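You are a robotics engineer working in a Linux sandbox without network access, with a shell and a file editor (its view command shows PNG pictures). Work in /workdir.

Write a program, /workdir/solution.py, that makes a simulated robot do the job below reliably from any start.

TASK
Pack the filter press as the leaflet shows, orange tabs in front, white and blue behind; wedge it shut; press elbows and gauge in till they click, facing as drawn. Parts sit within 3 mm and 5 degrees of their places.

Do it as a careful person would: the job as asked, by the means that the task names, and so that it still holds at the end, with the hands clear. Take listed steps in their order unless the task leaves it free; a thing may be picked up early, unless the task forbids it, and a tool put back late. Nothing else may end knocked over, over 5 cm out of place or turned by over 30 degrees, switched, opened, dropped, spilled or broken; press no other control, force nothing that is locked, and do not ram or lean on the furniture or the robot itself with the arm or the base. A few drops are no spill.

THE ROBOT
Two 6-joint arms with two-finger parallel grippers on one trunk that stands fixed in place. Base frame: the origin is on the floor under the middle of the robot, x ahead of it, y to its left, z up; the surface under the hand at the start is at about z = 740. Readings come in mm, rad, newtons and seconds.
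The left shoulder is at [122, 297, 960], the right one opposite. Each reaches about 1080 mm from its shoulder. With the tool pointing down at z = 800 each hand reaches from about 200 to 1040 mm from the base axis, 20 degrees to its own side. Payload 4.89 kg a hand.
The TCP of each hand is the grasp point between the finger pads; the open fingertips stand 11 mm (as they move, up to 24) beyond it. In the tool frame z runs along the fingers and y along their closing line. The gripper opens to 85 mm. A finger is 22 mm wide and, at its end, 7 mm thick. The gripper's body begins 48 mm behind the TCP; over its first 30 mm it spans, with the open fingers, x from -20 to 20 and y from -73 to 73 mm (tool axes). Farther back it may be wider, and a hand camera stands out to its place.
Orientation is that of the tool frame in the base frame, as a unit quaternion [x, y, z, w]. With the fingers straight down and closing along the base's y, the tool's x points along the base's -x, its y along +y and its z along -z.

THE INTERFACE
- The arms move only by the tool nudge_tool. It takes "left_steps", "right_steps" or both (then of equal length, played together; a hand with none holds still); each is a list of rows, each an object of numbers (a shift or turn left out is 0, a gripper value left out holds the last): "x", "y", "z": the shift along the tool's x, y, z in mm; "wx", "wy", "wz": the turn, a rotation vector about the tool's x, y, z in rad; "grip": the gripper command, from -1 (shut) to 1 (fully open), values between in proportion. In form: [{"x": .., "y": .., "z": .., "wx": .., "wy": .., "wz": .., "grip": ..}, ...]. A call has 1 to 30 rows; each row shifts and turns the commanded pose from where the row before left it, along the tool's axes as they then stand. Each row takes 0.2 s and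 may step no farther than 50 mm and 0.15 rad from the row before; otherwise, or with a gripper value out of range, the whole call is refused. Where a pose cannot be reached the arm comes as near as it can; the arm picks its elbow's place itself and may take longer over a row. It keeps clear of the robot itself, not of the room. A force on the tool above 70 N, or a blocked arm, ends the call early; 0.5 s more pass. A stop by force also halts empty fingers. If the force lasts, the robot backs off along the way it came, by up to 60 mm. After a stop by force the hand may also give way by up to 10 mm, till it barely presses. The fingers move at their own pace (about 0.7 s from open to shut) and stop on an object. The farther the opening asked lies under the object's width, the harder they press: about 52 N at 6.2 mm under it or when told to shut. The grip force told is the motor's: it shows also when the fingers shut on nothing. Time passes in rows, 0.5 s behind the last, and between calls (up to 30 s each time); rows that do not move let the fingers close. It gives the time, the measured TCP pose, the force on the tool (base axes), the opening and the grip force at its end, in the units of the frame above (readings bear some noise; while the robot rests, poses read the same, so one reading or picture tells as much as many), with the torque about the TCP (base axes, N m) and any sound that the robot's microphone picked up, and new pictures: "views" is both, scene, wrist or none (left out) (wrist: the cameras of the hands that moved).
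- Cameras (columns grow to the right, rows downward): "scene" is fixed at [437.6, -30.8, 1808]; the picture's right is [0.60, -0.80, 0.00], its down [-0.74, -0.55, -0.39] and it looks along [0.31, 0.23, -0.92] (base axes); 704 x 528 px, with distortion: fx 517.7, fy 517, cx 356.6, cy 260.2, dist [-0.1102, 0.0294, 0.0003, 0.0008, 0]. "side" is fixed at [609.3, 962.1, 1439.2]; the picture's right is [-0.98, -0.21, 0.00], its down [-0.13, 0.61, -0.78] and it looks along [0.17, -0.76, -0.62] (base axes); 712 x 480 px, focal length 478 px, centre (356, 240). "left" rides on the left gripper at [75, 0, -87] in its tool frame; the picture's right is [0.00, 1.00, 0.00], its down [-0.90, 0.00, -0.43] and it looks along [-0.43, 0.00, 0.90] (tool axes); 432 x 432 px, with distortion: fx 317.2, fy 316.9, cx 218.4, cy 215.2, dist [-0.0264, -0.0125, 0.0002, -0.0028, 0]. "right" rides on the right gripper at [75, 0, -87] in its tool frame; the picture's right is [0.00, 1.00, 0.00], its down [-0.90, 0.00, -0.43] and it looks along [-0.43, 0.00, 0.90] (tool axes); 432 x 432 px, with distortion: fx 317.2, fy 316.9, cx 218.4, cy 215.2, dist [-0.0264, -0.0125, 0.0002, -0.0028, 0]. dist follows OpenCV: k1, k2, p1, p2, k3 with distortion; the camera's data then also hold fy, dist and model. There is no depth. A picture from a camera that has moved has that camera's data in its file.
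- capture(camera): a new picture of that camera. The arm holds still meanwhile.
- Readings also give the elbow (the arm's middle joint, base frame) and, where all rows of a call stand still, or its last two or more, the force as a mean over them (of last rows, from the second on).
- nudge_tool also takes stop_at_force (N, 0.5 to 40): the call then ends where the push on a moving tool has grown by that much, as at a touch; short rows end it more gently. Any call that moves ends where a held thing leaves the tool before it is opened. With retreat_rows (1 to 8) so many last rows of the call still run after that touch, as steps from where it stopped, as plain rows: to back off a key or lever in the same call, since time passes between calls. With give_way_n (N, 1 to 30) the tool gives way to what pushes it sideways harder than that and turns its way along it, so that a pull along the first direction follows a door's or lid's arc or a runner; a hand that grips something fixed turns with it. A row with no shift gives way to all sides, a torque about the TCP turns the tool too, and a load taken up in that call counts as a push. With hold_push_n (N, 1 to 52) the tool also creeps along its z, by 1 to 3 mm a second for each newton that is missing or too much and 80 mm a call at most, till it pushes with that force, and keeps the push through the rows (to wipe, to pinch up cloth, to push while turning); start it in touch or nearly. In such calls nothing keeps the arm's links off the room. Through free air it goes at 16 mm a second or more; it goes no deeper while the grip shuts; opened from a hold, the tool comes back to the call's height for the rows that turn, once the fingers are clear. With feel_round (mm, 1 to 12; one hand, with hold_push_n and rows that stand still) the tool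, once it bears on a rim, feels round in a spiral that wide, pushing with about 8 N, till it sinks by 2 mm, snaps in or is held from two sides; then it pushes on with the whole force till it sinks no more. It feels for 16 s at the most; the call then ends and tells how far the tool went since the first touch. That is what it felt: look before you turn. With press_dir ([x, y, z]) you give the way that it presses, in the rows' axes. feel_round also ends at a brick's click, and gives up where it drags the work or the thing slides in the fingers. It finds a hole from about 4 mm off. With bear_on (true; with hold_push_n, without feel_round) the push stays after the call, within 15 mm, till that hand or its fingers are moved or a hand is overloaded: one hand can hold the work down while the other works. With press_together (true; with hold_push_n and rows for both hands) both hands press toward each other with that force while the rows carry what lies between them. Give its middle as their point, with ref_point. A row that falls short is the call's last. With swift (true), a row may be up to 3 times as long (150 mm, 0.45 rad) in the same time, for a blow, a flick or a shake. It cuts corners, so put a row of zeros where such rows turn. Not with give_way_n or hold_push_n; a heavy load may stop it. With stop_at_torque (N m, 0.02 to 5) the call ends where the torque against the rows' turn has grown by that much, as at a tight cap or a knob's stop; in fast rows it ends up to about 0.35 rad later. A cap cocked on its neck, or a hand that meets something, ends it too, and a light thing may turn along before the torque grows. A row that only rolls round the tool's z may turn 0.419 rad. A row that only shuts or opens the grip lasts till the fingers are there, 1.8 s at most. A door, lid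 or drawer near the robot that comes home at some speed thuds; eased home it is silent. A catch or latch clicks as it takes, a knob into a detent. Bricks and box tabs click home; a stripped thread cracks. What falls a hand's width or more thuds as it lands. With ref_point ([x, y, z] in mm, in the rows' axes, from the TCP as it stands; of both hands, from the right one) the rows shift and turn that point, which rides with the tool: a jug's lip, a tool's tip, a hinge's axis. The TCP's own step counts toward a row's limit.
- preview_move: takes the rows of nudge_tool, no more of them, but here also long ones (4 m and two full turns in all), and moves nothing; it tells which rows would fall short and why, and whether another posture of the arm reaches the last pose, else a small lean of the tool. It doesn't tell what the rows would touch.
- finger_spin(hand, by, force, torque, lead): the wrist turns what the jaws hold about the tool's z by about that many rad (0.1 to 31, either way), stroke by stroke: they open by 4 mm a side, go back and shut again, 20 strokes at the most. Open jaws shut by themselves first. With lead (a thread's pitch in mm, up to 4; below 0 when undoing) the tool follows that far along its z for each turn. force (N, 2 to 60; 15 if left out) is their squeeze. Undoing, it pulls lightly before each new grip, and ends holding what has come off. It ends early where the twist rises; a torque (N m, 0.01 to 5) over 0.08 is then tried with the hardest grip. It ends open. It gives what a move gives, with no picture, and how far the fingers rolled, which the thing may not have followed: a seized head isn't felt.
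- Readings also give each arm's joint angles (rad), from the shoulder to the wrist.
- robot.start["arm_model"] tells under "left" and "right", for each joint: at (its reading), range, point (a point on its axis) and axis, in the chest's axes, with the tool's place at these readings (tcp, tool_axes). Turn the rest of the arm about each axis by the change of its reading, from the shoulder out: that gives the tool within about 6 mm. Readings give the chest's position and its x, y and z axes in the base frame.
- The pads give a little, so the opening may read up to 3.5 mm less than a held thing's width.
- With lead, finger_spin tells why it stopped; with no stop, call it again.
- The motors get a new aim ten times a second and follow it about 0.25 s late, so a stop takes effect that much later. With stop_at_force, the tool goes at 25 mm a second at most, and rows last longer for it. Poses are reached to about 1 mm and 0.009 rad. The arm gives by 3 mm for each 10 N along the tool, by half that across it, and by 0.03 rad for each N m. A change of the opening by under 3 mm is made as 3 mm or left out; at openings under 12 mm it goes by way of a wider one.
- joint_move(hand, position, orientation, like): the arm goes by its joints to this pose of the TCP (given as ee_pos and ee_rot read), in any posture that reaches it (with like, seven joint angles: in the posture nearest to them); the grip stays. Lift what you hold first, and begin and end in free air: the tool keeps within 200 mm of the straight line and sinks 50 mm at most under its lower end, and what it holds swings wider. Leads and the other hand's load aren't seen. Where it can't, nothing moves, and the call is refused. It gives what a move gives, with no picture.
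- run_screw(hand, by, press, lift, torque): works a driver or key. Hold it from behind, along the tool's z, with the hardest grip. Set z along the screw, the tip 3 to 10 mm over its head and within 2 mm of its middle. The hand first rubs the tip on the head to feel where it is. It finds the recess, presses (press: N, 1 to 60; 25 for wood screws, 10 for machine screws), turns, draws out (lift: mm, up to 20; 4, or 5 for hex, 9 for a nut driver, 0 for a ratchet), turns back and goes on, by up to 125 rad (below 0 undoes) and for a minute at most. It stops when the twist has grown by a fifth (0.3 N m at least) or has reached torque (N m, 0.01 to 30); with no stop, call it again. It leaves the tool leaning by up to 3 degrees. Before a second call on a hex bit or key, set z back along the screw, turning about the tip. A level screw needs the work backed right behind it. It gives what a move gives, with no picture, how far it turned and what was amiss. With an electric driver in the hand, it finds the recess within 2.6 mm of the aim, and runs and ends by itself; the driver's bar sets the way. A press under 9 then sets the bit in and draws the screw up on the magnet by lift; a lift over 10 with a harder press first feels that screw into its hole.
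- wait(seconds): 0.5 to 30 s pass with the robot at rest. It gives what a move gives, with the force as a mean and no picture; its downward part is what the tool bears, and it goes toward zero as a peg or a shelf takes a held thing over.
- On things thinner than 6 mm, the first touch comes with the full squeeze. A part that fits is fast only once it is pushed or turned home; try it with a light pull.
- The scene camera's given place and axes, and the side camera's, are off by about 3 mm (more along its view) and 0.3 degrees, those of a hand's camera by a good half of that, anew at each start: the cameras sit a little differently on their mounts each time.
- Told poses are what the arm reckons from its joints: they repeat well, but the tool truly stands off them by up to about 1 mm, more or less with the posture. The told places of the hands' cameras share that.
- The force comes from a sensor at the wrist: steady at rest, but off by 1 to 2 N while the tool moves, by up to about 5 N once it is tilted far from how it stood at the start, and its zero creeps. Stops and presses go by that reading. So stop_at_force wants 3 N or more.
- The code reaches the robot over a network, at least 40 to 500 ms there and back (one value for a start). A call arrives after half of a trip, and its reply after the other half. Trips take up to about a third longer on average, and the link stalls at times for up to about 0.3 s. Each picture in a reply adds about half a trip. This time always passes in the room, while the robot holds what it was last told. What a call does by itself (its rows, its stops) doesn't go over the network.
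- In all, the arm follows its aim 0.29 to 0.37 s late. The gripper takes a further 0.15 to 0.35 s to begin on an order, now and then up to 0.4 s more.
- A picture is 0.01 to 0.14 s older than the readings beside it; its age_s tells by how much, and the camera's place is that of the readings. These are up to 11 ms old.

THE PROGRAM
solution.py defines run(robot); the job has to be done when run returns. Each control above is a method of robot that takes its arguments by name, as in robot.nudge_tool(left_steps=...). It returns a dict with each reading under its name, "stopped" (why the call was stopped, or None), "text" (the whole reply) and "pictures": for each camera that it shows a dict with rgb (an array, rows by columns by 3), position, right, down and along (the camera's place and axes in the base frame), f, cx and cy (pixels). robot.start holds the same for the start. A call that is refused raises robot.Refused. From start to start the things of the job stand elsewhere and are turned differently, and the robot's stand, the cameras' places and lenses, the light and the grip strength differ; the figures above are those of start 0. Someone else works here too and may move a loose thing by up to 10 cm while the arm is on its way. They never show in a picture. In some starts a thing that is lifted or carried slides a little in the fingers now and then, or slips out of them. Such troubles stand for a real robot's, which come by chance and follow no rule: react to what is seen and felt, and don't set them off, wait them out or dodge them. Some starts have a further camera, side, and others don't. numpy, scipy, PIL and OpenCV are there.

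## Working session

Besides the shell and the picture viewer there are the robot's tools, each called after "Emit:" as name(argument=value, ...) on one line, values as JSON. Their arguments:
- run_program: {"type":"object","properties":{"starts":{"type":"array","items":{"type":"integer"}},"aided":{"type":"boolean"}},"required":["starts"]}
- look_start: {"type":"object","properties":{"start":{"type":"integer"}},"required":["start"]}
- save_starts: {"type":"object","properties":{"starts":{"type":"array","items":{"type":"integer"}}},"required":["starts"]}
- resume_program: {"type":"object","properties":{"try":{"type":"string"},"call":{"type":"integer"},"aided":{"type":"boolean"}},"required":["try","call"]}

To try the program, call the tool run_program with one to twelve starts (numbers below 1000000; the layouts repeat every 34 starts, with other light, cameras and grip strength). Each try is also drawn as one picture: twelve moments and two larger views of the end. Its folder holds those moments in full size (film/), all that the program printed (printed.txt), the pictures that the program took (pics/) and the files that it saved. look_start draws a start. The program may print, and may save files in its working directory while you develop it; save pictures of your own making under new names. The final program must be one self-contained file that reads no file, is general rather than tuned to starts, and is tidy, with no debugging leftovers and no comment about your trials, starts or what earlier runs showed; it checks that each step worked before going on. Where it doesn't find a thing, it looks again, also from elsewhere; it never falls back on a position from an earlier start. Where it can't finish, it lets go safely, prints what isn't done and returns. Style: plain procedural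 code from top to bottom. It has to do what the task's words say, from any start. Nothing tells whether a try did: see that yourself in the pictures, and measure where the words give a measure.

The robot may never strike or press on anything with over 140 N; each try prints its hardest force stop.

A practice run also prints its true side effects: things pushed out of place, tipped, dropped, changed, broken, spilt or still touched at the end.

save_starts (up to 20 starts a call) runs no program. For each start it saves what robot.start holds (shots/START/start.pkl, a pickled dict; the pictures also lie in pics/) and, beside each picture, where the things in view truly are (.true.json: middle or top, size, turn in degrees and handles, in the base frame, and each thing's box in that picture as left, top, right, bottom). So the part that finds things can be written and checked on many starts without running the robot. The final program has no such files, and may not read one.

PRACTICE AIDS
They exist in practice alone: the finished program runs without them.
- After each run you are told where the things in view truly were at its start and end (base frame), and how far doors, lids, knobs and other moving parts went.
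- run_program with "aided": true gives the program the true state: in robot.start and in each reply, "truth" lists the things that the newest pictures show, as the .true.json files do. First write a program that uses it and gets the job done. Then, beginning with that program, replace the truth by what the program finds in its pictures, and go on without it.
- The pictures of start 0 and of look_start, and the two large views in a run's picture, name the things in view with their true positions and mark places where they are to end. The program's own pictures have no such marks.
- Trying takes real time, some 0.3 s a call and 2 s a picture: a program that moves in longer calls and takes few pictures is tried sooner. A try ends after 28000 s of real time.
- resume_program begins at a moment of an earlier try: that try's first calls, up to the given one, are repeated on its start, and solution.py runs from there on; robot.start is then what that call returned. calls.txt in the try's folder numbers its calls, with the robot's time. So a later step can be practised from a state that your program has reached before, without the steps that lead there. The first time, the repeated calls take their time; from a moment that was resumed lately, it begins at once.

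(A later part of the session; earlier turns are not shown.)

View /workdir/tmp/b.png

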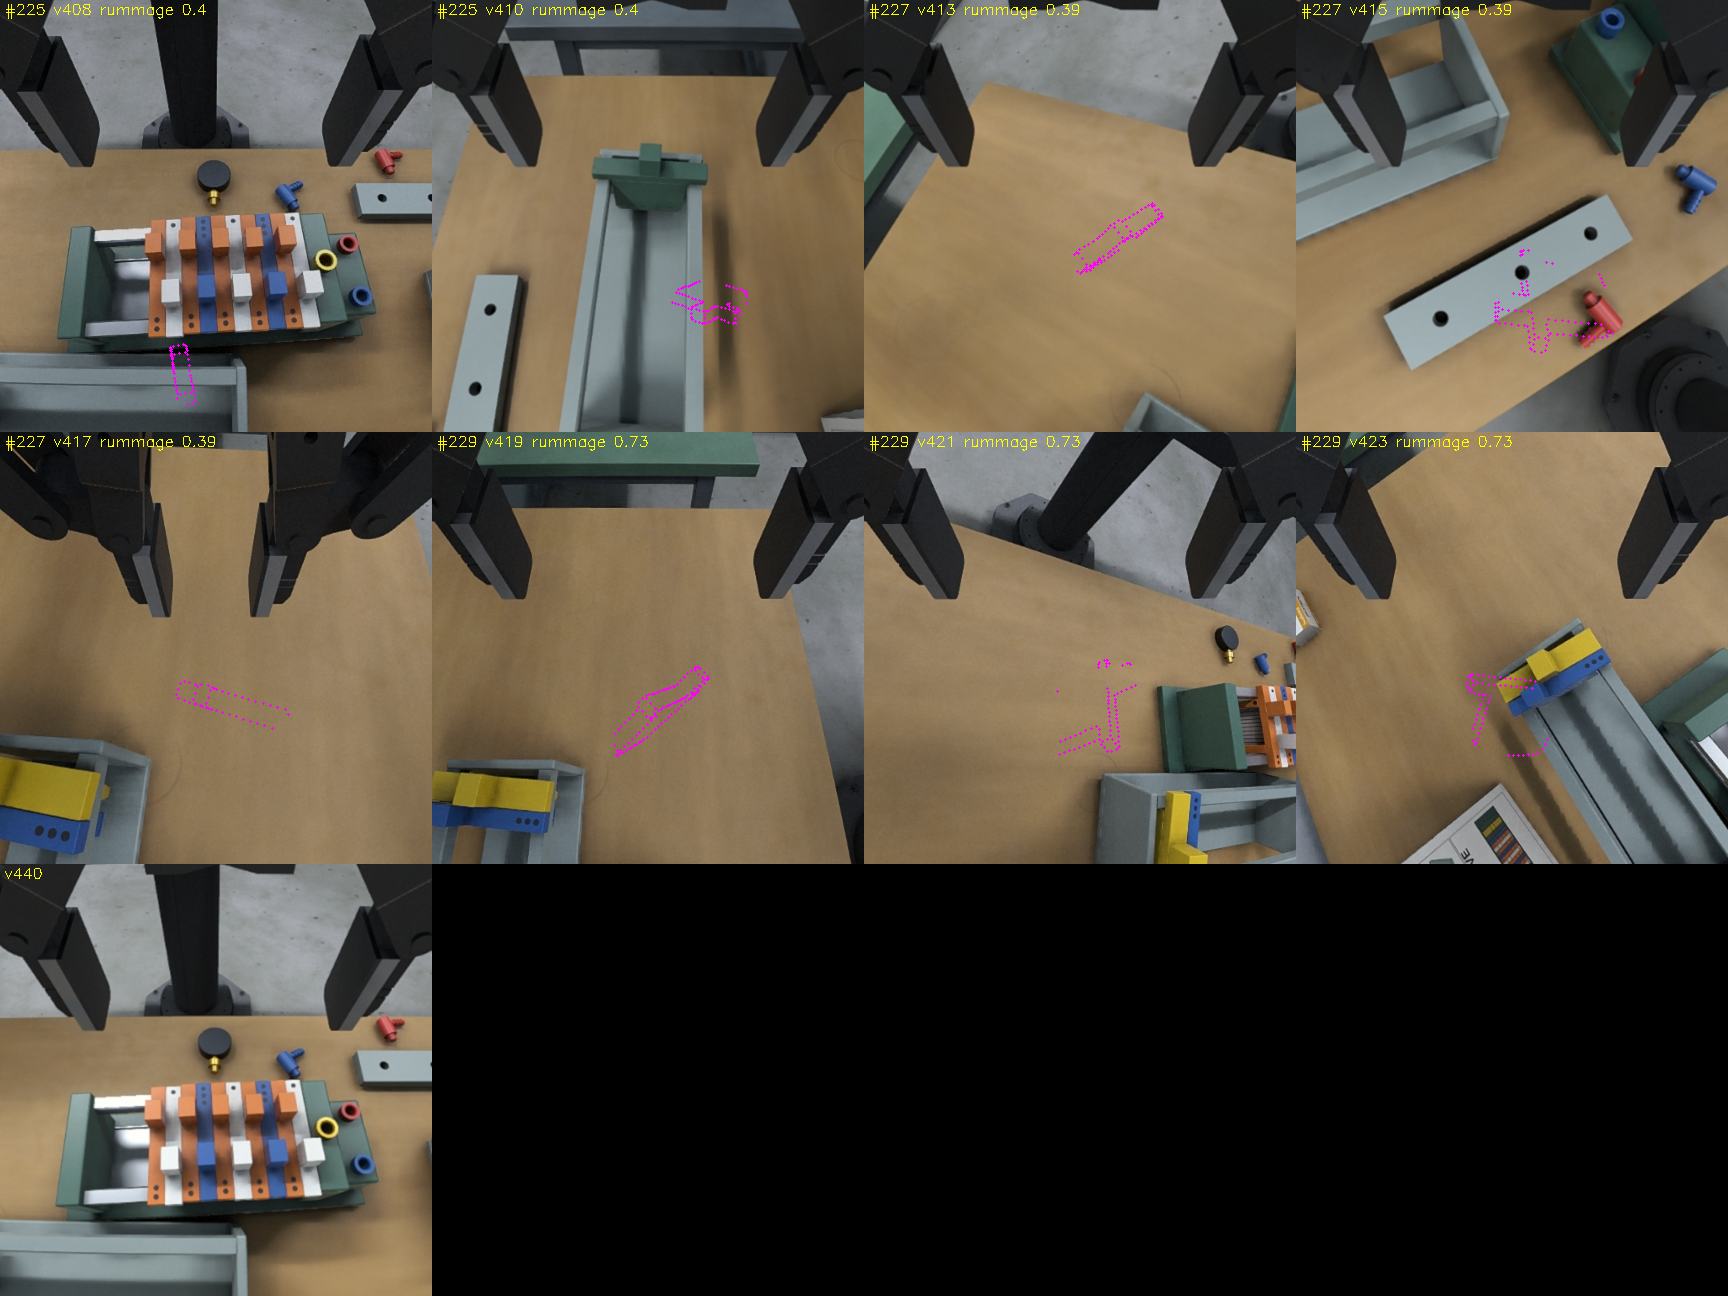

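View /workdir/tmp/a.png

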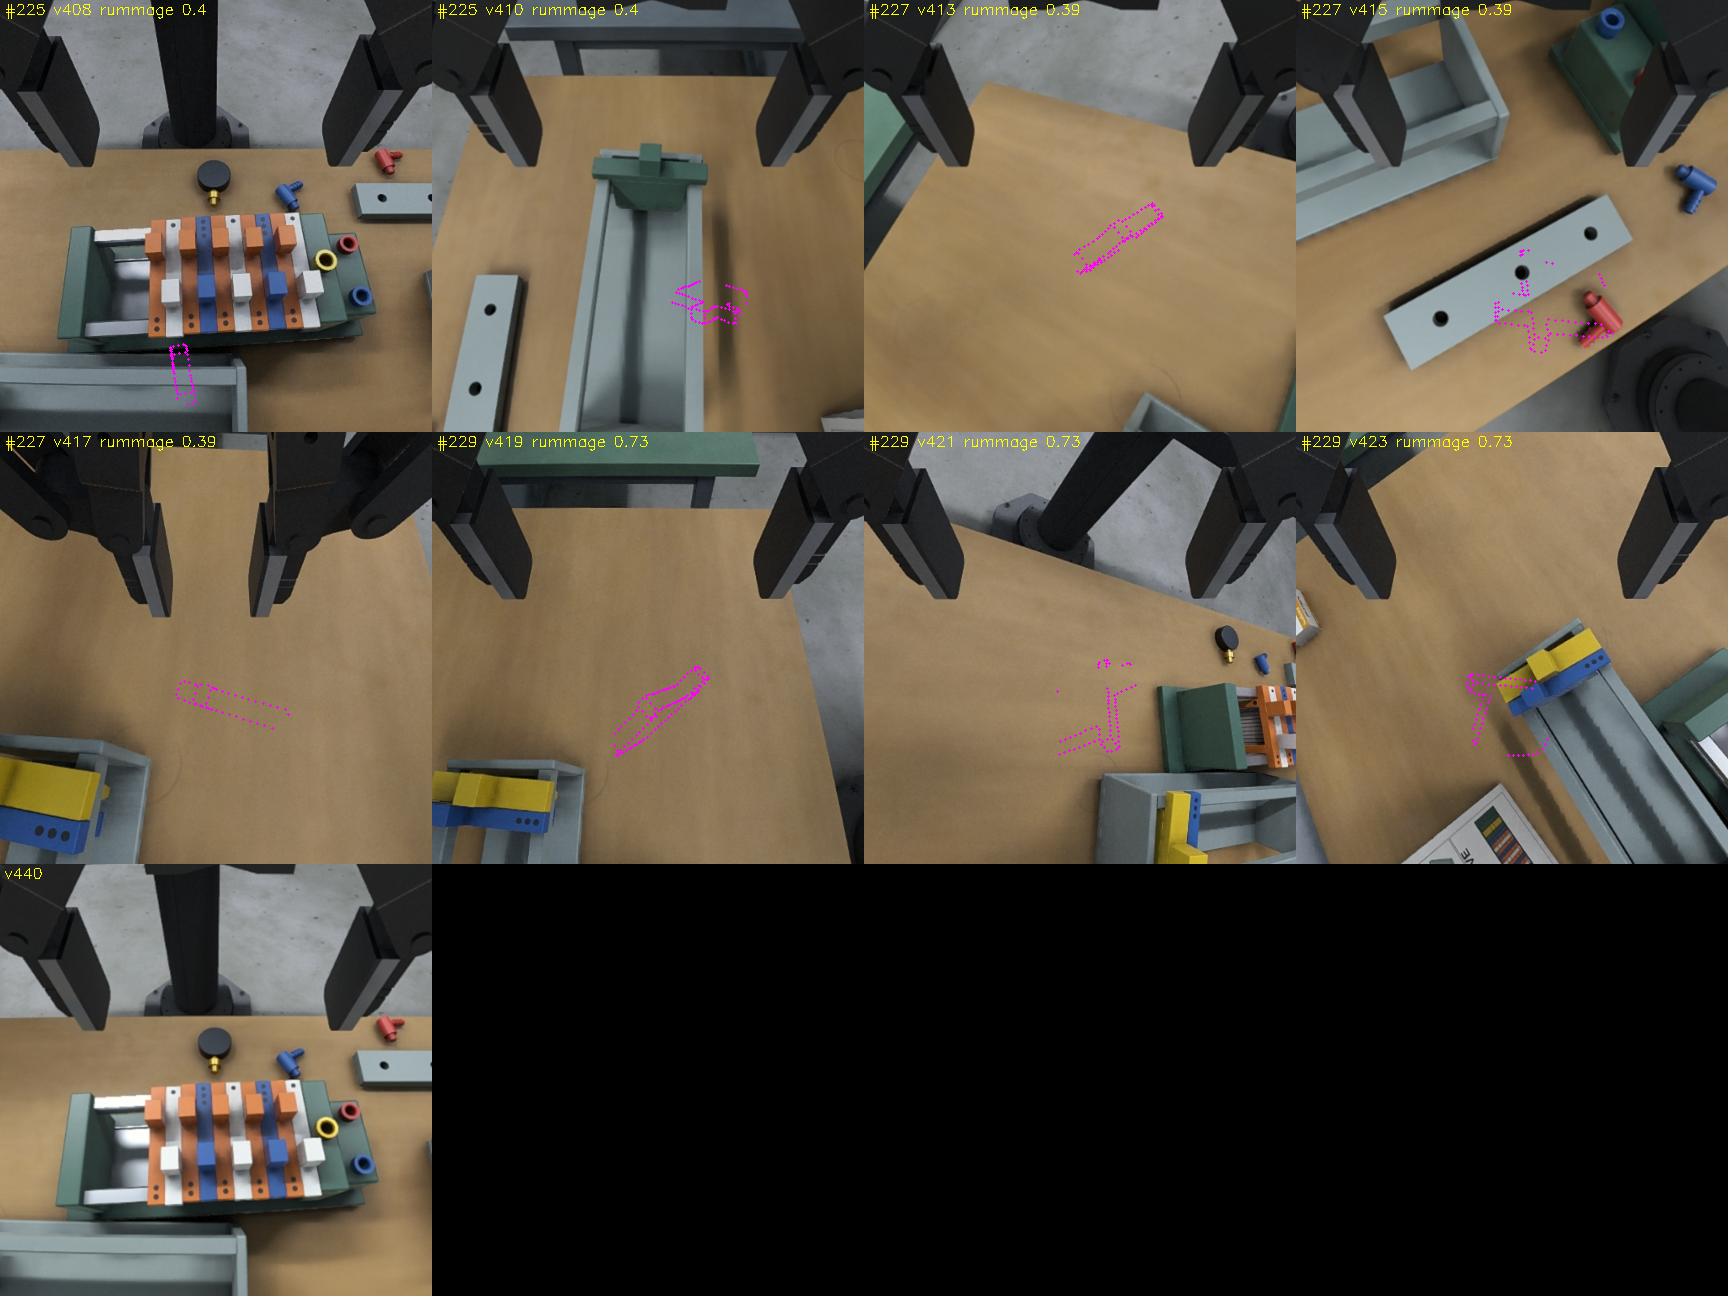

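```bash
cd /workdir; ls; ls src tmp | head -150; wc -l src/*; cat tmp/build.sh; cat tmp/dev_log.py; cat tmp/rv.py
```

```text
pics
runs
shots
solution.py
src
start0
tmp
src:
p1_geometry.py
p2_vision.py
p3_motion.py
p4_looking.py
p5_planning.py
p6_handling.py
p9_main.py

tmp:
D.npy
a.png
all0.png
all1.png
all2.png
b.png
build.sh
c.png
cam.py
core.py
dev_drop.py
dev_drop2.py
dev_fit.py
dev_leaf.py
dev_log.py
dev_survey.py
ed.py
exp_hand.py
exp_pack.py
fit.py
g1.py
kin.py
ld.py
leafcmp.py
lg.sh
lib.py
m1.png
m1.py
m2.py
m3.py
mkdrop.sh
mkresume.py
mont.py
moved.py
o1.txt
o2.txt
old.py
plan_draw.py
q1.py
q2.py
q3.py
r1.py
rum.py
rv.py
show.py
slides.py
src_011
src_013
src_014
summ.py
sv0.pkl
sv1.pkl
sv10.pkl
sv11.pkl
sv12.pkl
sv13.pkl
sv14.pkl
sv15.pkl
sv16.pkl
sv17.pkl
sv18.pkl
sv19.pkl
sv2.pkl
sv20.pkl
sv21.pkl
sv22.pkl
sv23.pkl
sv24.pkl
sv25.pkl
sv26.pkl
sv27.pkl
sv28.pkl
sv29.pkl
sv3.pkl
sv30.pkl
sv31.pkl
sv32.pkl
sv33.pkl
sv4.pkl
sv5.pkl
sv6.pkl
sv7.pkl
sv8.pkl
sv9.pkl
t1.py
t2.py
t3.py
t4.py
t5.py
t6.py
t7.py
t8.py
w0.pkl
w1.pkl
w10.pkl
w11.pkl
w12.pkl
w13.pkl
w14.pkl
w15.pkl
w16.pkl
w17.pkl
w18.pkl
w19.pkl
w2.pkl
w20.pkl
w21.pkl
w22.pkl
w23.pkl
w24.pkl
w25.pkl
w26.pkl
w27.pkl
w28.pkl
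w29.pkl
w3.pkl
w30.pkl
w31.pkl
w32.pkl
w33.pkl
w4.pkl
w5.pkl
w6.pkl
w7.pkl
w8.pkl
w9.pkl
  304 src/p1_geometry.py
  375 src/p2_vision.py
  293 src/p3_motion.py
  388 src/p4_looking.py
  250 src/p5_planning.py
  307 src/p6_handling.py
  133 src/p9_main.py
 2050 total
#!/bin/bash
# build.sh [dev files...]
cd /workdir; cat src/p[0-9]_*.py "$@" > solution.py; python3 -m pyflakes solution.py 2>/dev/null; python3 -c "compile(open('solution.py').read(),'s','exec')"; wc -l solution.py


# ---- development logging (not part of the final program)
import pickle as _pk, time as _tm, traceback as _tb
_D = dict(call=0, depth=0, views={}, n=0, truth={})
_F = open("log.txt", "w")
def _log(*a):
    print(f"[{_D['call']:3d} {_D.get('t', 0):5.0f}s {_tm.process_time():4.0f}c]" + " " * _D["depth"], *a, file=_F, flush=True)
def _r(v, n=1): return np.round(np.asarray(v, float), n).tolist()
def _p(T): return None if T is None else f"{_r(T[:3,3])} yaw {np.degrees(np.arctan2(T[1,0],T[0,0])):.1f} z {_r(T[:3,2],2)}"
def _s(a):
    if isinstance(a, dict): return a.get("kind") or (f"grasp(w{a['width']} o{a['opening']} c{a['cost']:.1f})" if "opening" in a else f"v{a.get('id')}")
    if isinstance(a, np.ndarray): return _p(a) if a.shape == (4, 4) else (_r(a) if a.size < 5 else "pts")
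    if hasattr(a, "__next__"): return "gen"
    if isinstance(a, (list, tuple)): return "[" + ",".join(str(_s(x)) for x in a[:3]) + "]"
    return round(a, 2) if isinstance(a, float) else a
class _Robot:
    def __init__(self, r): self.r, self.start, self.Refused = r, r.start, r.Refused
    def _t(self, rep):
        _D["t"] = rep.get("t", _D.get("t", 0))
        if rep.get("truth"): _D["truth"][_D["call"]] = rep["truth"]
    def capture(self, **k):
        rep = self.r.capture(**k); _D["call"] += 1; self._t(rep); return rep
    def nudge_tool(self, **k):
        rep = self.r.nudge_tool(**k); _D["call"] += 1; self._t(rep); h = "left" if "left_steps" in k else "right"
        extra = [l for l in rep["text"].split("\n") if not l.startswith(("stops so far", "left_", "right_", "chest", "t:", "left joints", "right joints", "truth"))]
        _log(" >", h, len(k[h + "_steps"]), {a: b for a, b in k.items() if not a.endswith(("steps", "dir"))} or "", rep[h + "_ee_pos"], "F", rep[h + "_ft_force"], "w", rep[h + "_width"], *[e[:260] for e in extra])
        return rep
def _snap(tag, group, views, score):
    _D["n"] += 1
    _D.setdefault("fits", []).append(dict(n=_D["n"], tag=tag, score=score, views=[v.get("id") for v in views], group=[next((i for i, t in enumerate(world) if t is g), None) for g in group],
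        world=[(t["kind"], t["pose"]) for t in world]))
    return _D["n"]
def _wrap(name):
    f = globals()[name]
    def g(*a, **k):
        _log(name, *[_s(x) for x in a]); _D["depth"] += 1
        try:
            r = f(*a, **k)
        except Trouble as e:
            _log("!!", e); raise
        finally:
            _D["depth"] -= 1
        if r is not None and name != "look": _log(" =", _s(r))
        return r
    globals()[name] = g
def _wrapfit(name):
    f = globals()[name]
    def g(x, views, *a, **k):
        grp = x if isinstance(x, list) else [x]; before = grp[0]["pose"]; r = f(x, views, *a, **k); P = grp[0]["pose"]
        d = "" if before is None or P is None else f"moved {_r(inv(before)[:3,:3] @ (carry(P, grp[0]['shape']['middle']) - carry(before, grp[0]['shape']['middle'])))} {_r(np.degrees(rotation_vector(inv(before) @ P)))}"
        _log(f"#{_snap(name, grp, views, r)}", name, grp[0]["kind"], _s(views), _s(r), d, "->", _p(P)); return r
    globals()[name] = g
_photograph, _run = photograph, run
def photograph(camera):
    v = _photograph(camera)
    if "id" in v: return v
    v["id"] = _D["call"]
    _D["views"][v["id"]] = dict({k: v[k] for k in ("pose", "focal", "centre", "dist", "size", "slack")}, camera=camera, gain=np.median(state["gains"][camera], axis=0) if state["gains"][camera] else np.ones(3),
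        tools=dict(state["tool"]), widths=dict(state["width"]))
    _log("photo", camera); return v
for _n in "way_out inspect find take regrasp hand_over put_down hang press_in install check adjust look lower close_on pick_to_seat pick_to_rest find_part locate take_stock final_check".split():
    if _n in globals(): _wrap(_n)
for _n in "track seek unpack_rack rummage".split():
    if _n in globals(): _wrapfit(_n)
_agreement = agreement
def agreement(group, views):
    r = _agreement(group, views)
    if _tb.extract_stack(limit=2)[0].name == "inspect": _log(f"#{_snap('inspect', group, views, r)}", "agreement", group[0]["kind"], _s(views), _s(r), _p(group[0]["pose"]))
    return r
import io as _io, zlib as _zl
class _Pk(_pk.Pickler):
    def persistent_id(self, o):
        return next((t["kind"] for t in world if t["shape"] is o), None) if isinstance(o, dict) else None
def _save():
    st = {k: v for k, v in state.items() if k not in ("robot", "reply", "views")}
    st["lens"] = {h: {k: v for k, v in l.items() if k not in ("colours", "lab")} for h, l in st["lens"].items()}
    b = _io.BytesIO(); _Pk(b).dump((st, world, _D.get("seat"))); _D.setdefault("saves", {})[_D["call"]] = _zl.compress(b.getvalue())
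_advance, _find_part, _install, _check, _aligned = advance, find_part, install, check, aligned
def advance(kind, seat):
    _save(); return _advance(kind, seat)
def find_part(part):
    _save(); return _find_part(part)
def install(kind, seat):
    _D["seat"] = seat; _install(kind, seat)
def check(part):
    r = _check(part); e = inv(seat_pose(part)) @ part["pose"]
    _log("   misfit", part["kind"], _r(carry(e, part["shape"]["middle"]) - part["shape"]["middle"]), _r(np.degrees(rotation_vector(e))), part["clicked"])
    return r
def aligned(view):
    r = _aligned(view); _log("   aligned", _s(view), _r(carry(r["pose"] @ inv(view["pose"]), middle(state["stand"])) - middle(state["stand"])))
    r["id"] = view["id"] + 1000 * (1 + sum(k % 1000 == view["id"] and k > 999 for k in _D["views"])); _D["views"][r["id"]] = dict(_D["views"][view["id"]], pose=r["pose"])
    return r
def run(robot):
    try:
        _run(_Robot(robot))
    finally:
        _log("end", {h: round(state["lens"][h]["score"], 2) for h in HANDS})
        _D["top"] = state["top"]
        print(" ".join(f"{t['kind'][0]}{misfit(t)[0]:.1f}/{misfit(t)[1]:.1f}" + "*" * t["tries"] for _, seat in SEATS for t in [part_for(seat)] if t and t["pose"] is not None))
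        _pk.dump(_D, open("dev.pkl", "wb"))
# rv.py RUN n1 n2 ... : overlays of logged fits ; vN shows a plain view
exec(open('/workdir/tmp/core.py').read())
def load(run):
    global RUN,D
    a=str(run).split(':');RUN=glob.glob(f'/workdir/runs/{int(a[0]):03d}_start{a[1] if len(a)>1 else "*"}')[0];D=pickle.load(open(RUN+'/dev.pkl','rb'));return D
def getview(i):
    m=D['views'][i];K=[k for k in D['views'] if k<1000];f=sorted(glob.glob(RUN+'/pics/*.png'),key=lambda f:int(os.path.basename(f).split('_')[0]))[-len(K):][K.index(i%1000)];rgb=cv2.imread(f)[...,::-1]
    v=make_view(dict(rgb=rgb,along=Z,down=Y,position=X,f=1,cx=0,cy=0),m['gain'],[gripper(m['tools'][h],m['widths'][h]) for h in HANDS]);v.update(m,rgb=rgb,id=i);return v
def getfit(n):
    f=[f for f in D['fits'] if f['n']==n][0];world[:]=[new_thing(k,p) for k,p in f['world']];return f,[world[i] for i in f['group']],[getview(i) for i in f['views']]
if __name__=='__main__' and sys.argv[0].endswith('rv.py'):
    load(sys.argv[1]);ims=[]
    for a in sys.argv[2:]:
        if a[0]=='v':
            v=getview(int(a[1:]));im=np.ascontiguousarray(v['rgb'][...,::-1]);im=np.ascontiguousarray(im[::-1,::-1]) if len(im)==432 else im;ims.append(cv2.putText(im,a,(4,14),0,.5,(0,255,255),1));continue
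        f,g,vs=getfit(int(a.rstrip('w')));small=g[0]['kind'] in('gauge','red elbow','blue elbow') and a[-1]!='w'
        for v in vs: ims.append(overlay(v,v['rgb'],g,2 if small else 1,216 if small else None,f"#{a} v{v['id']} {f['tag']} {f['score'] and round(f['score'],2)}"))
    montage(ims,min(len(ims),4 if len(ims)!=6 else 3))
```

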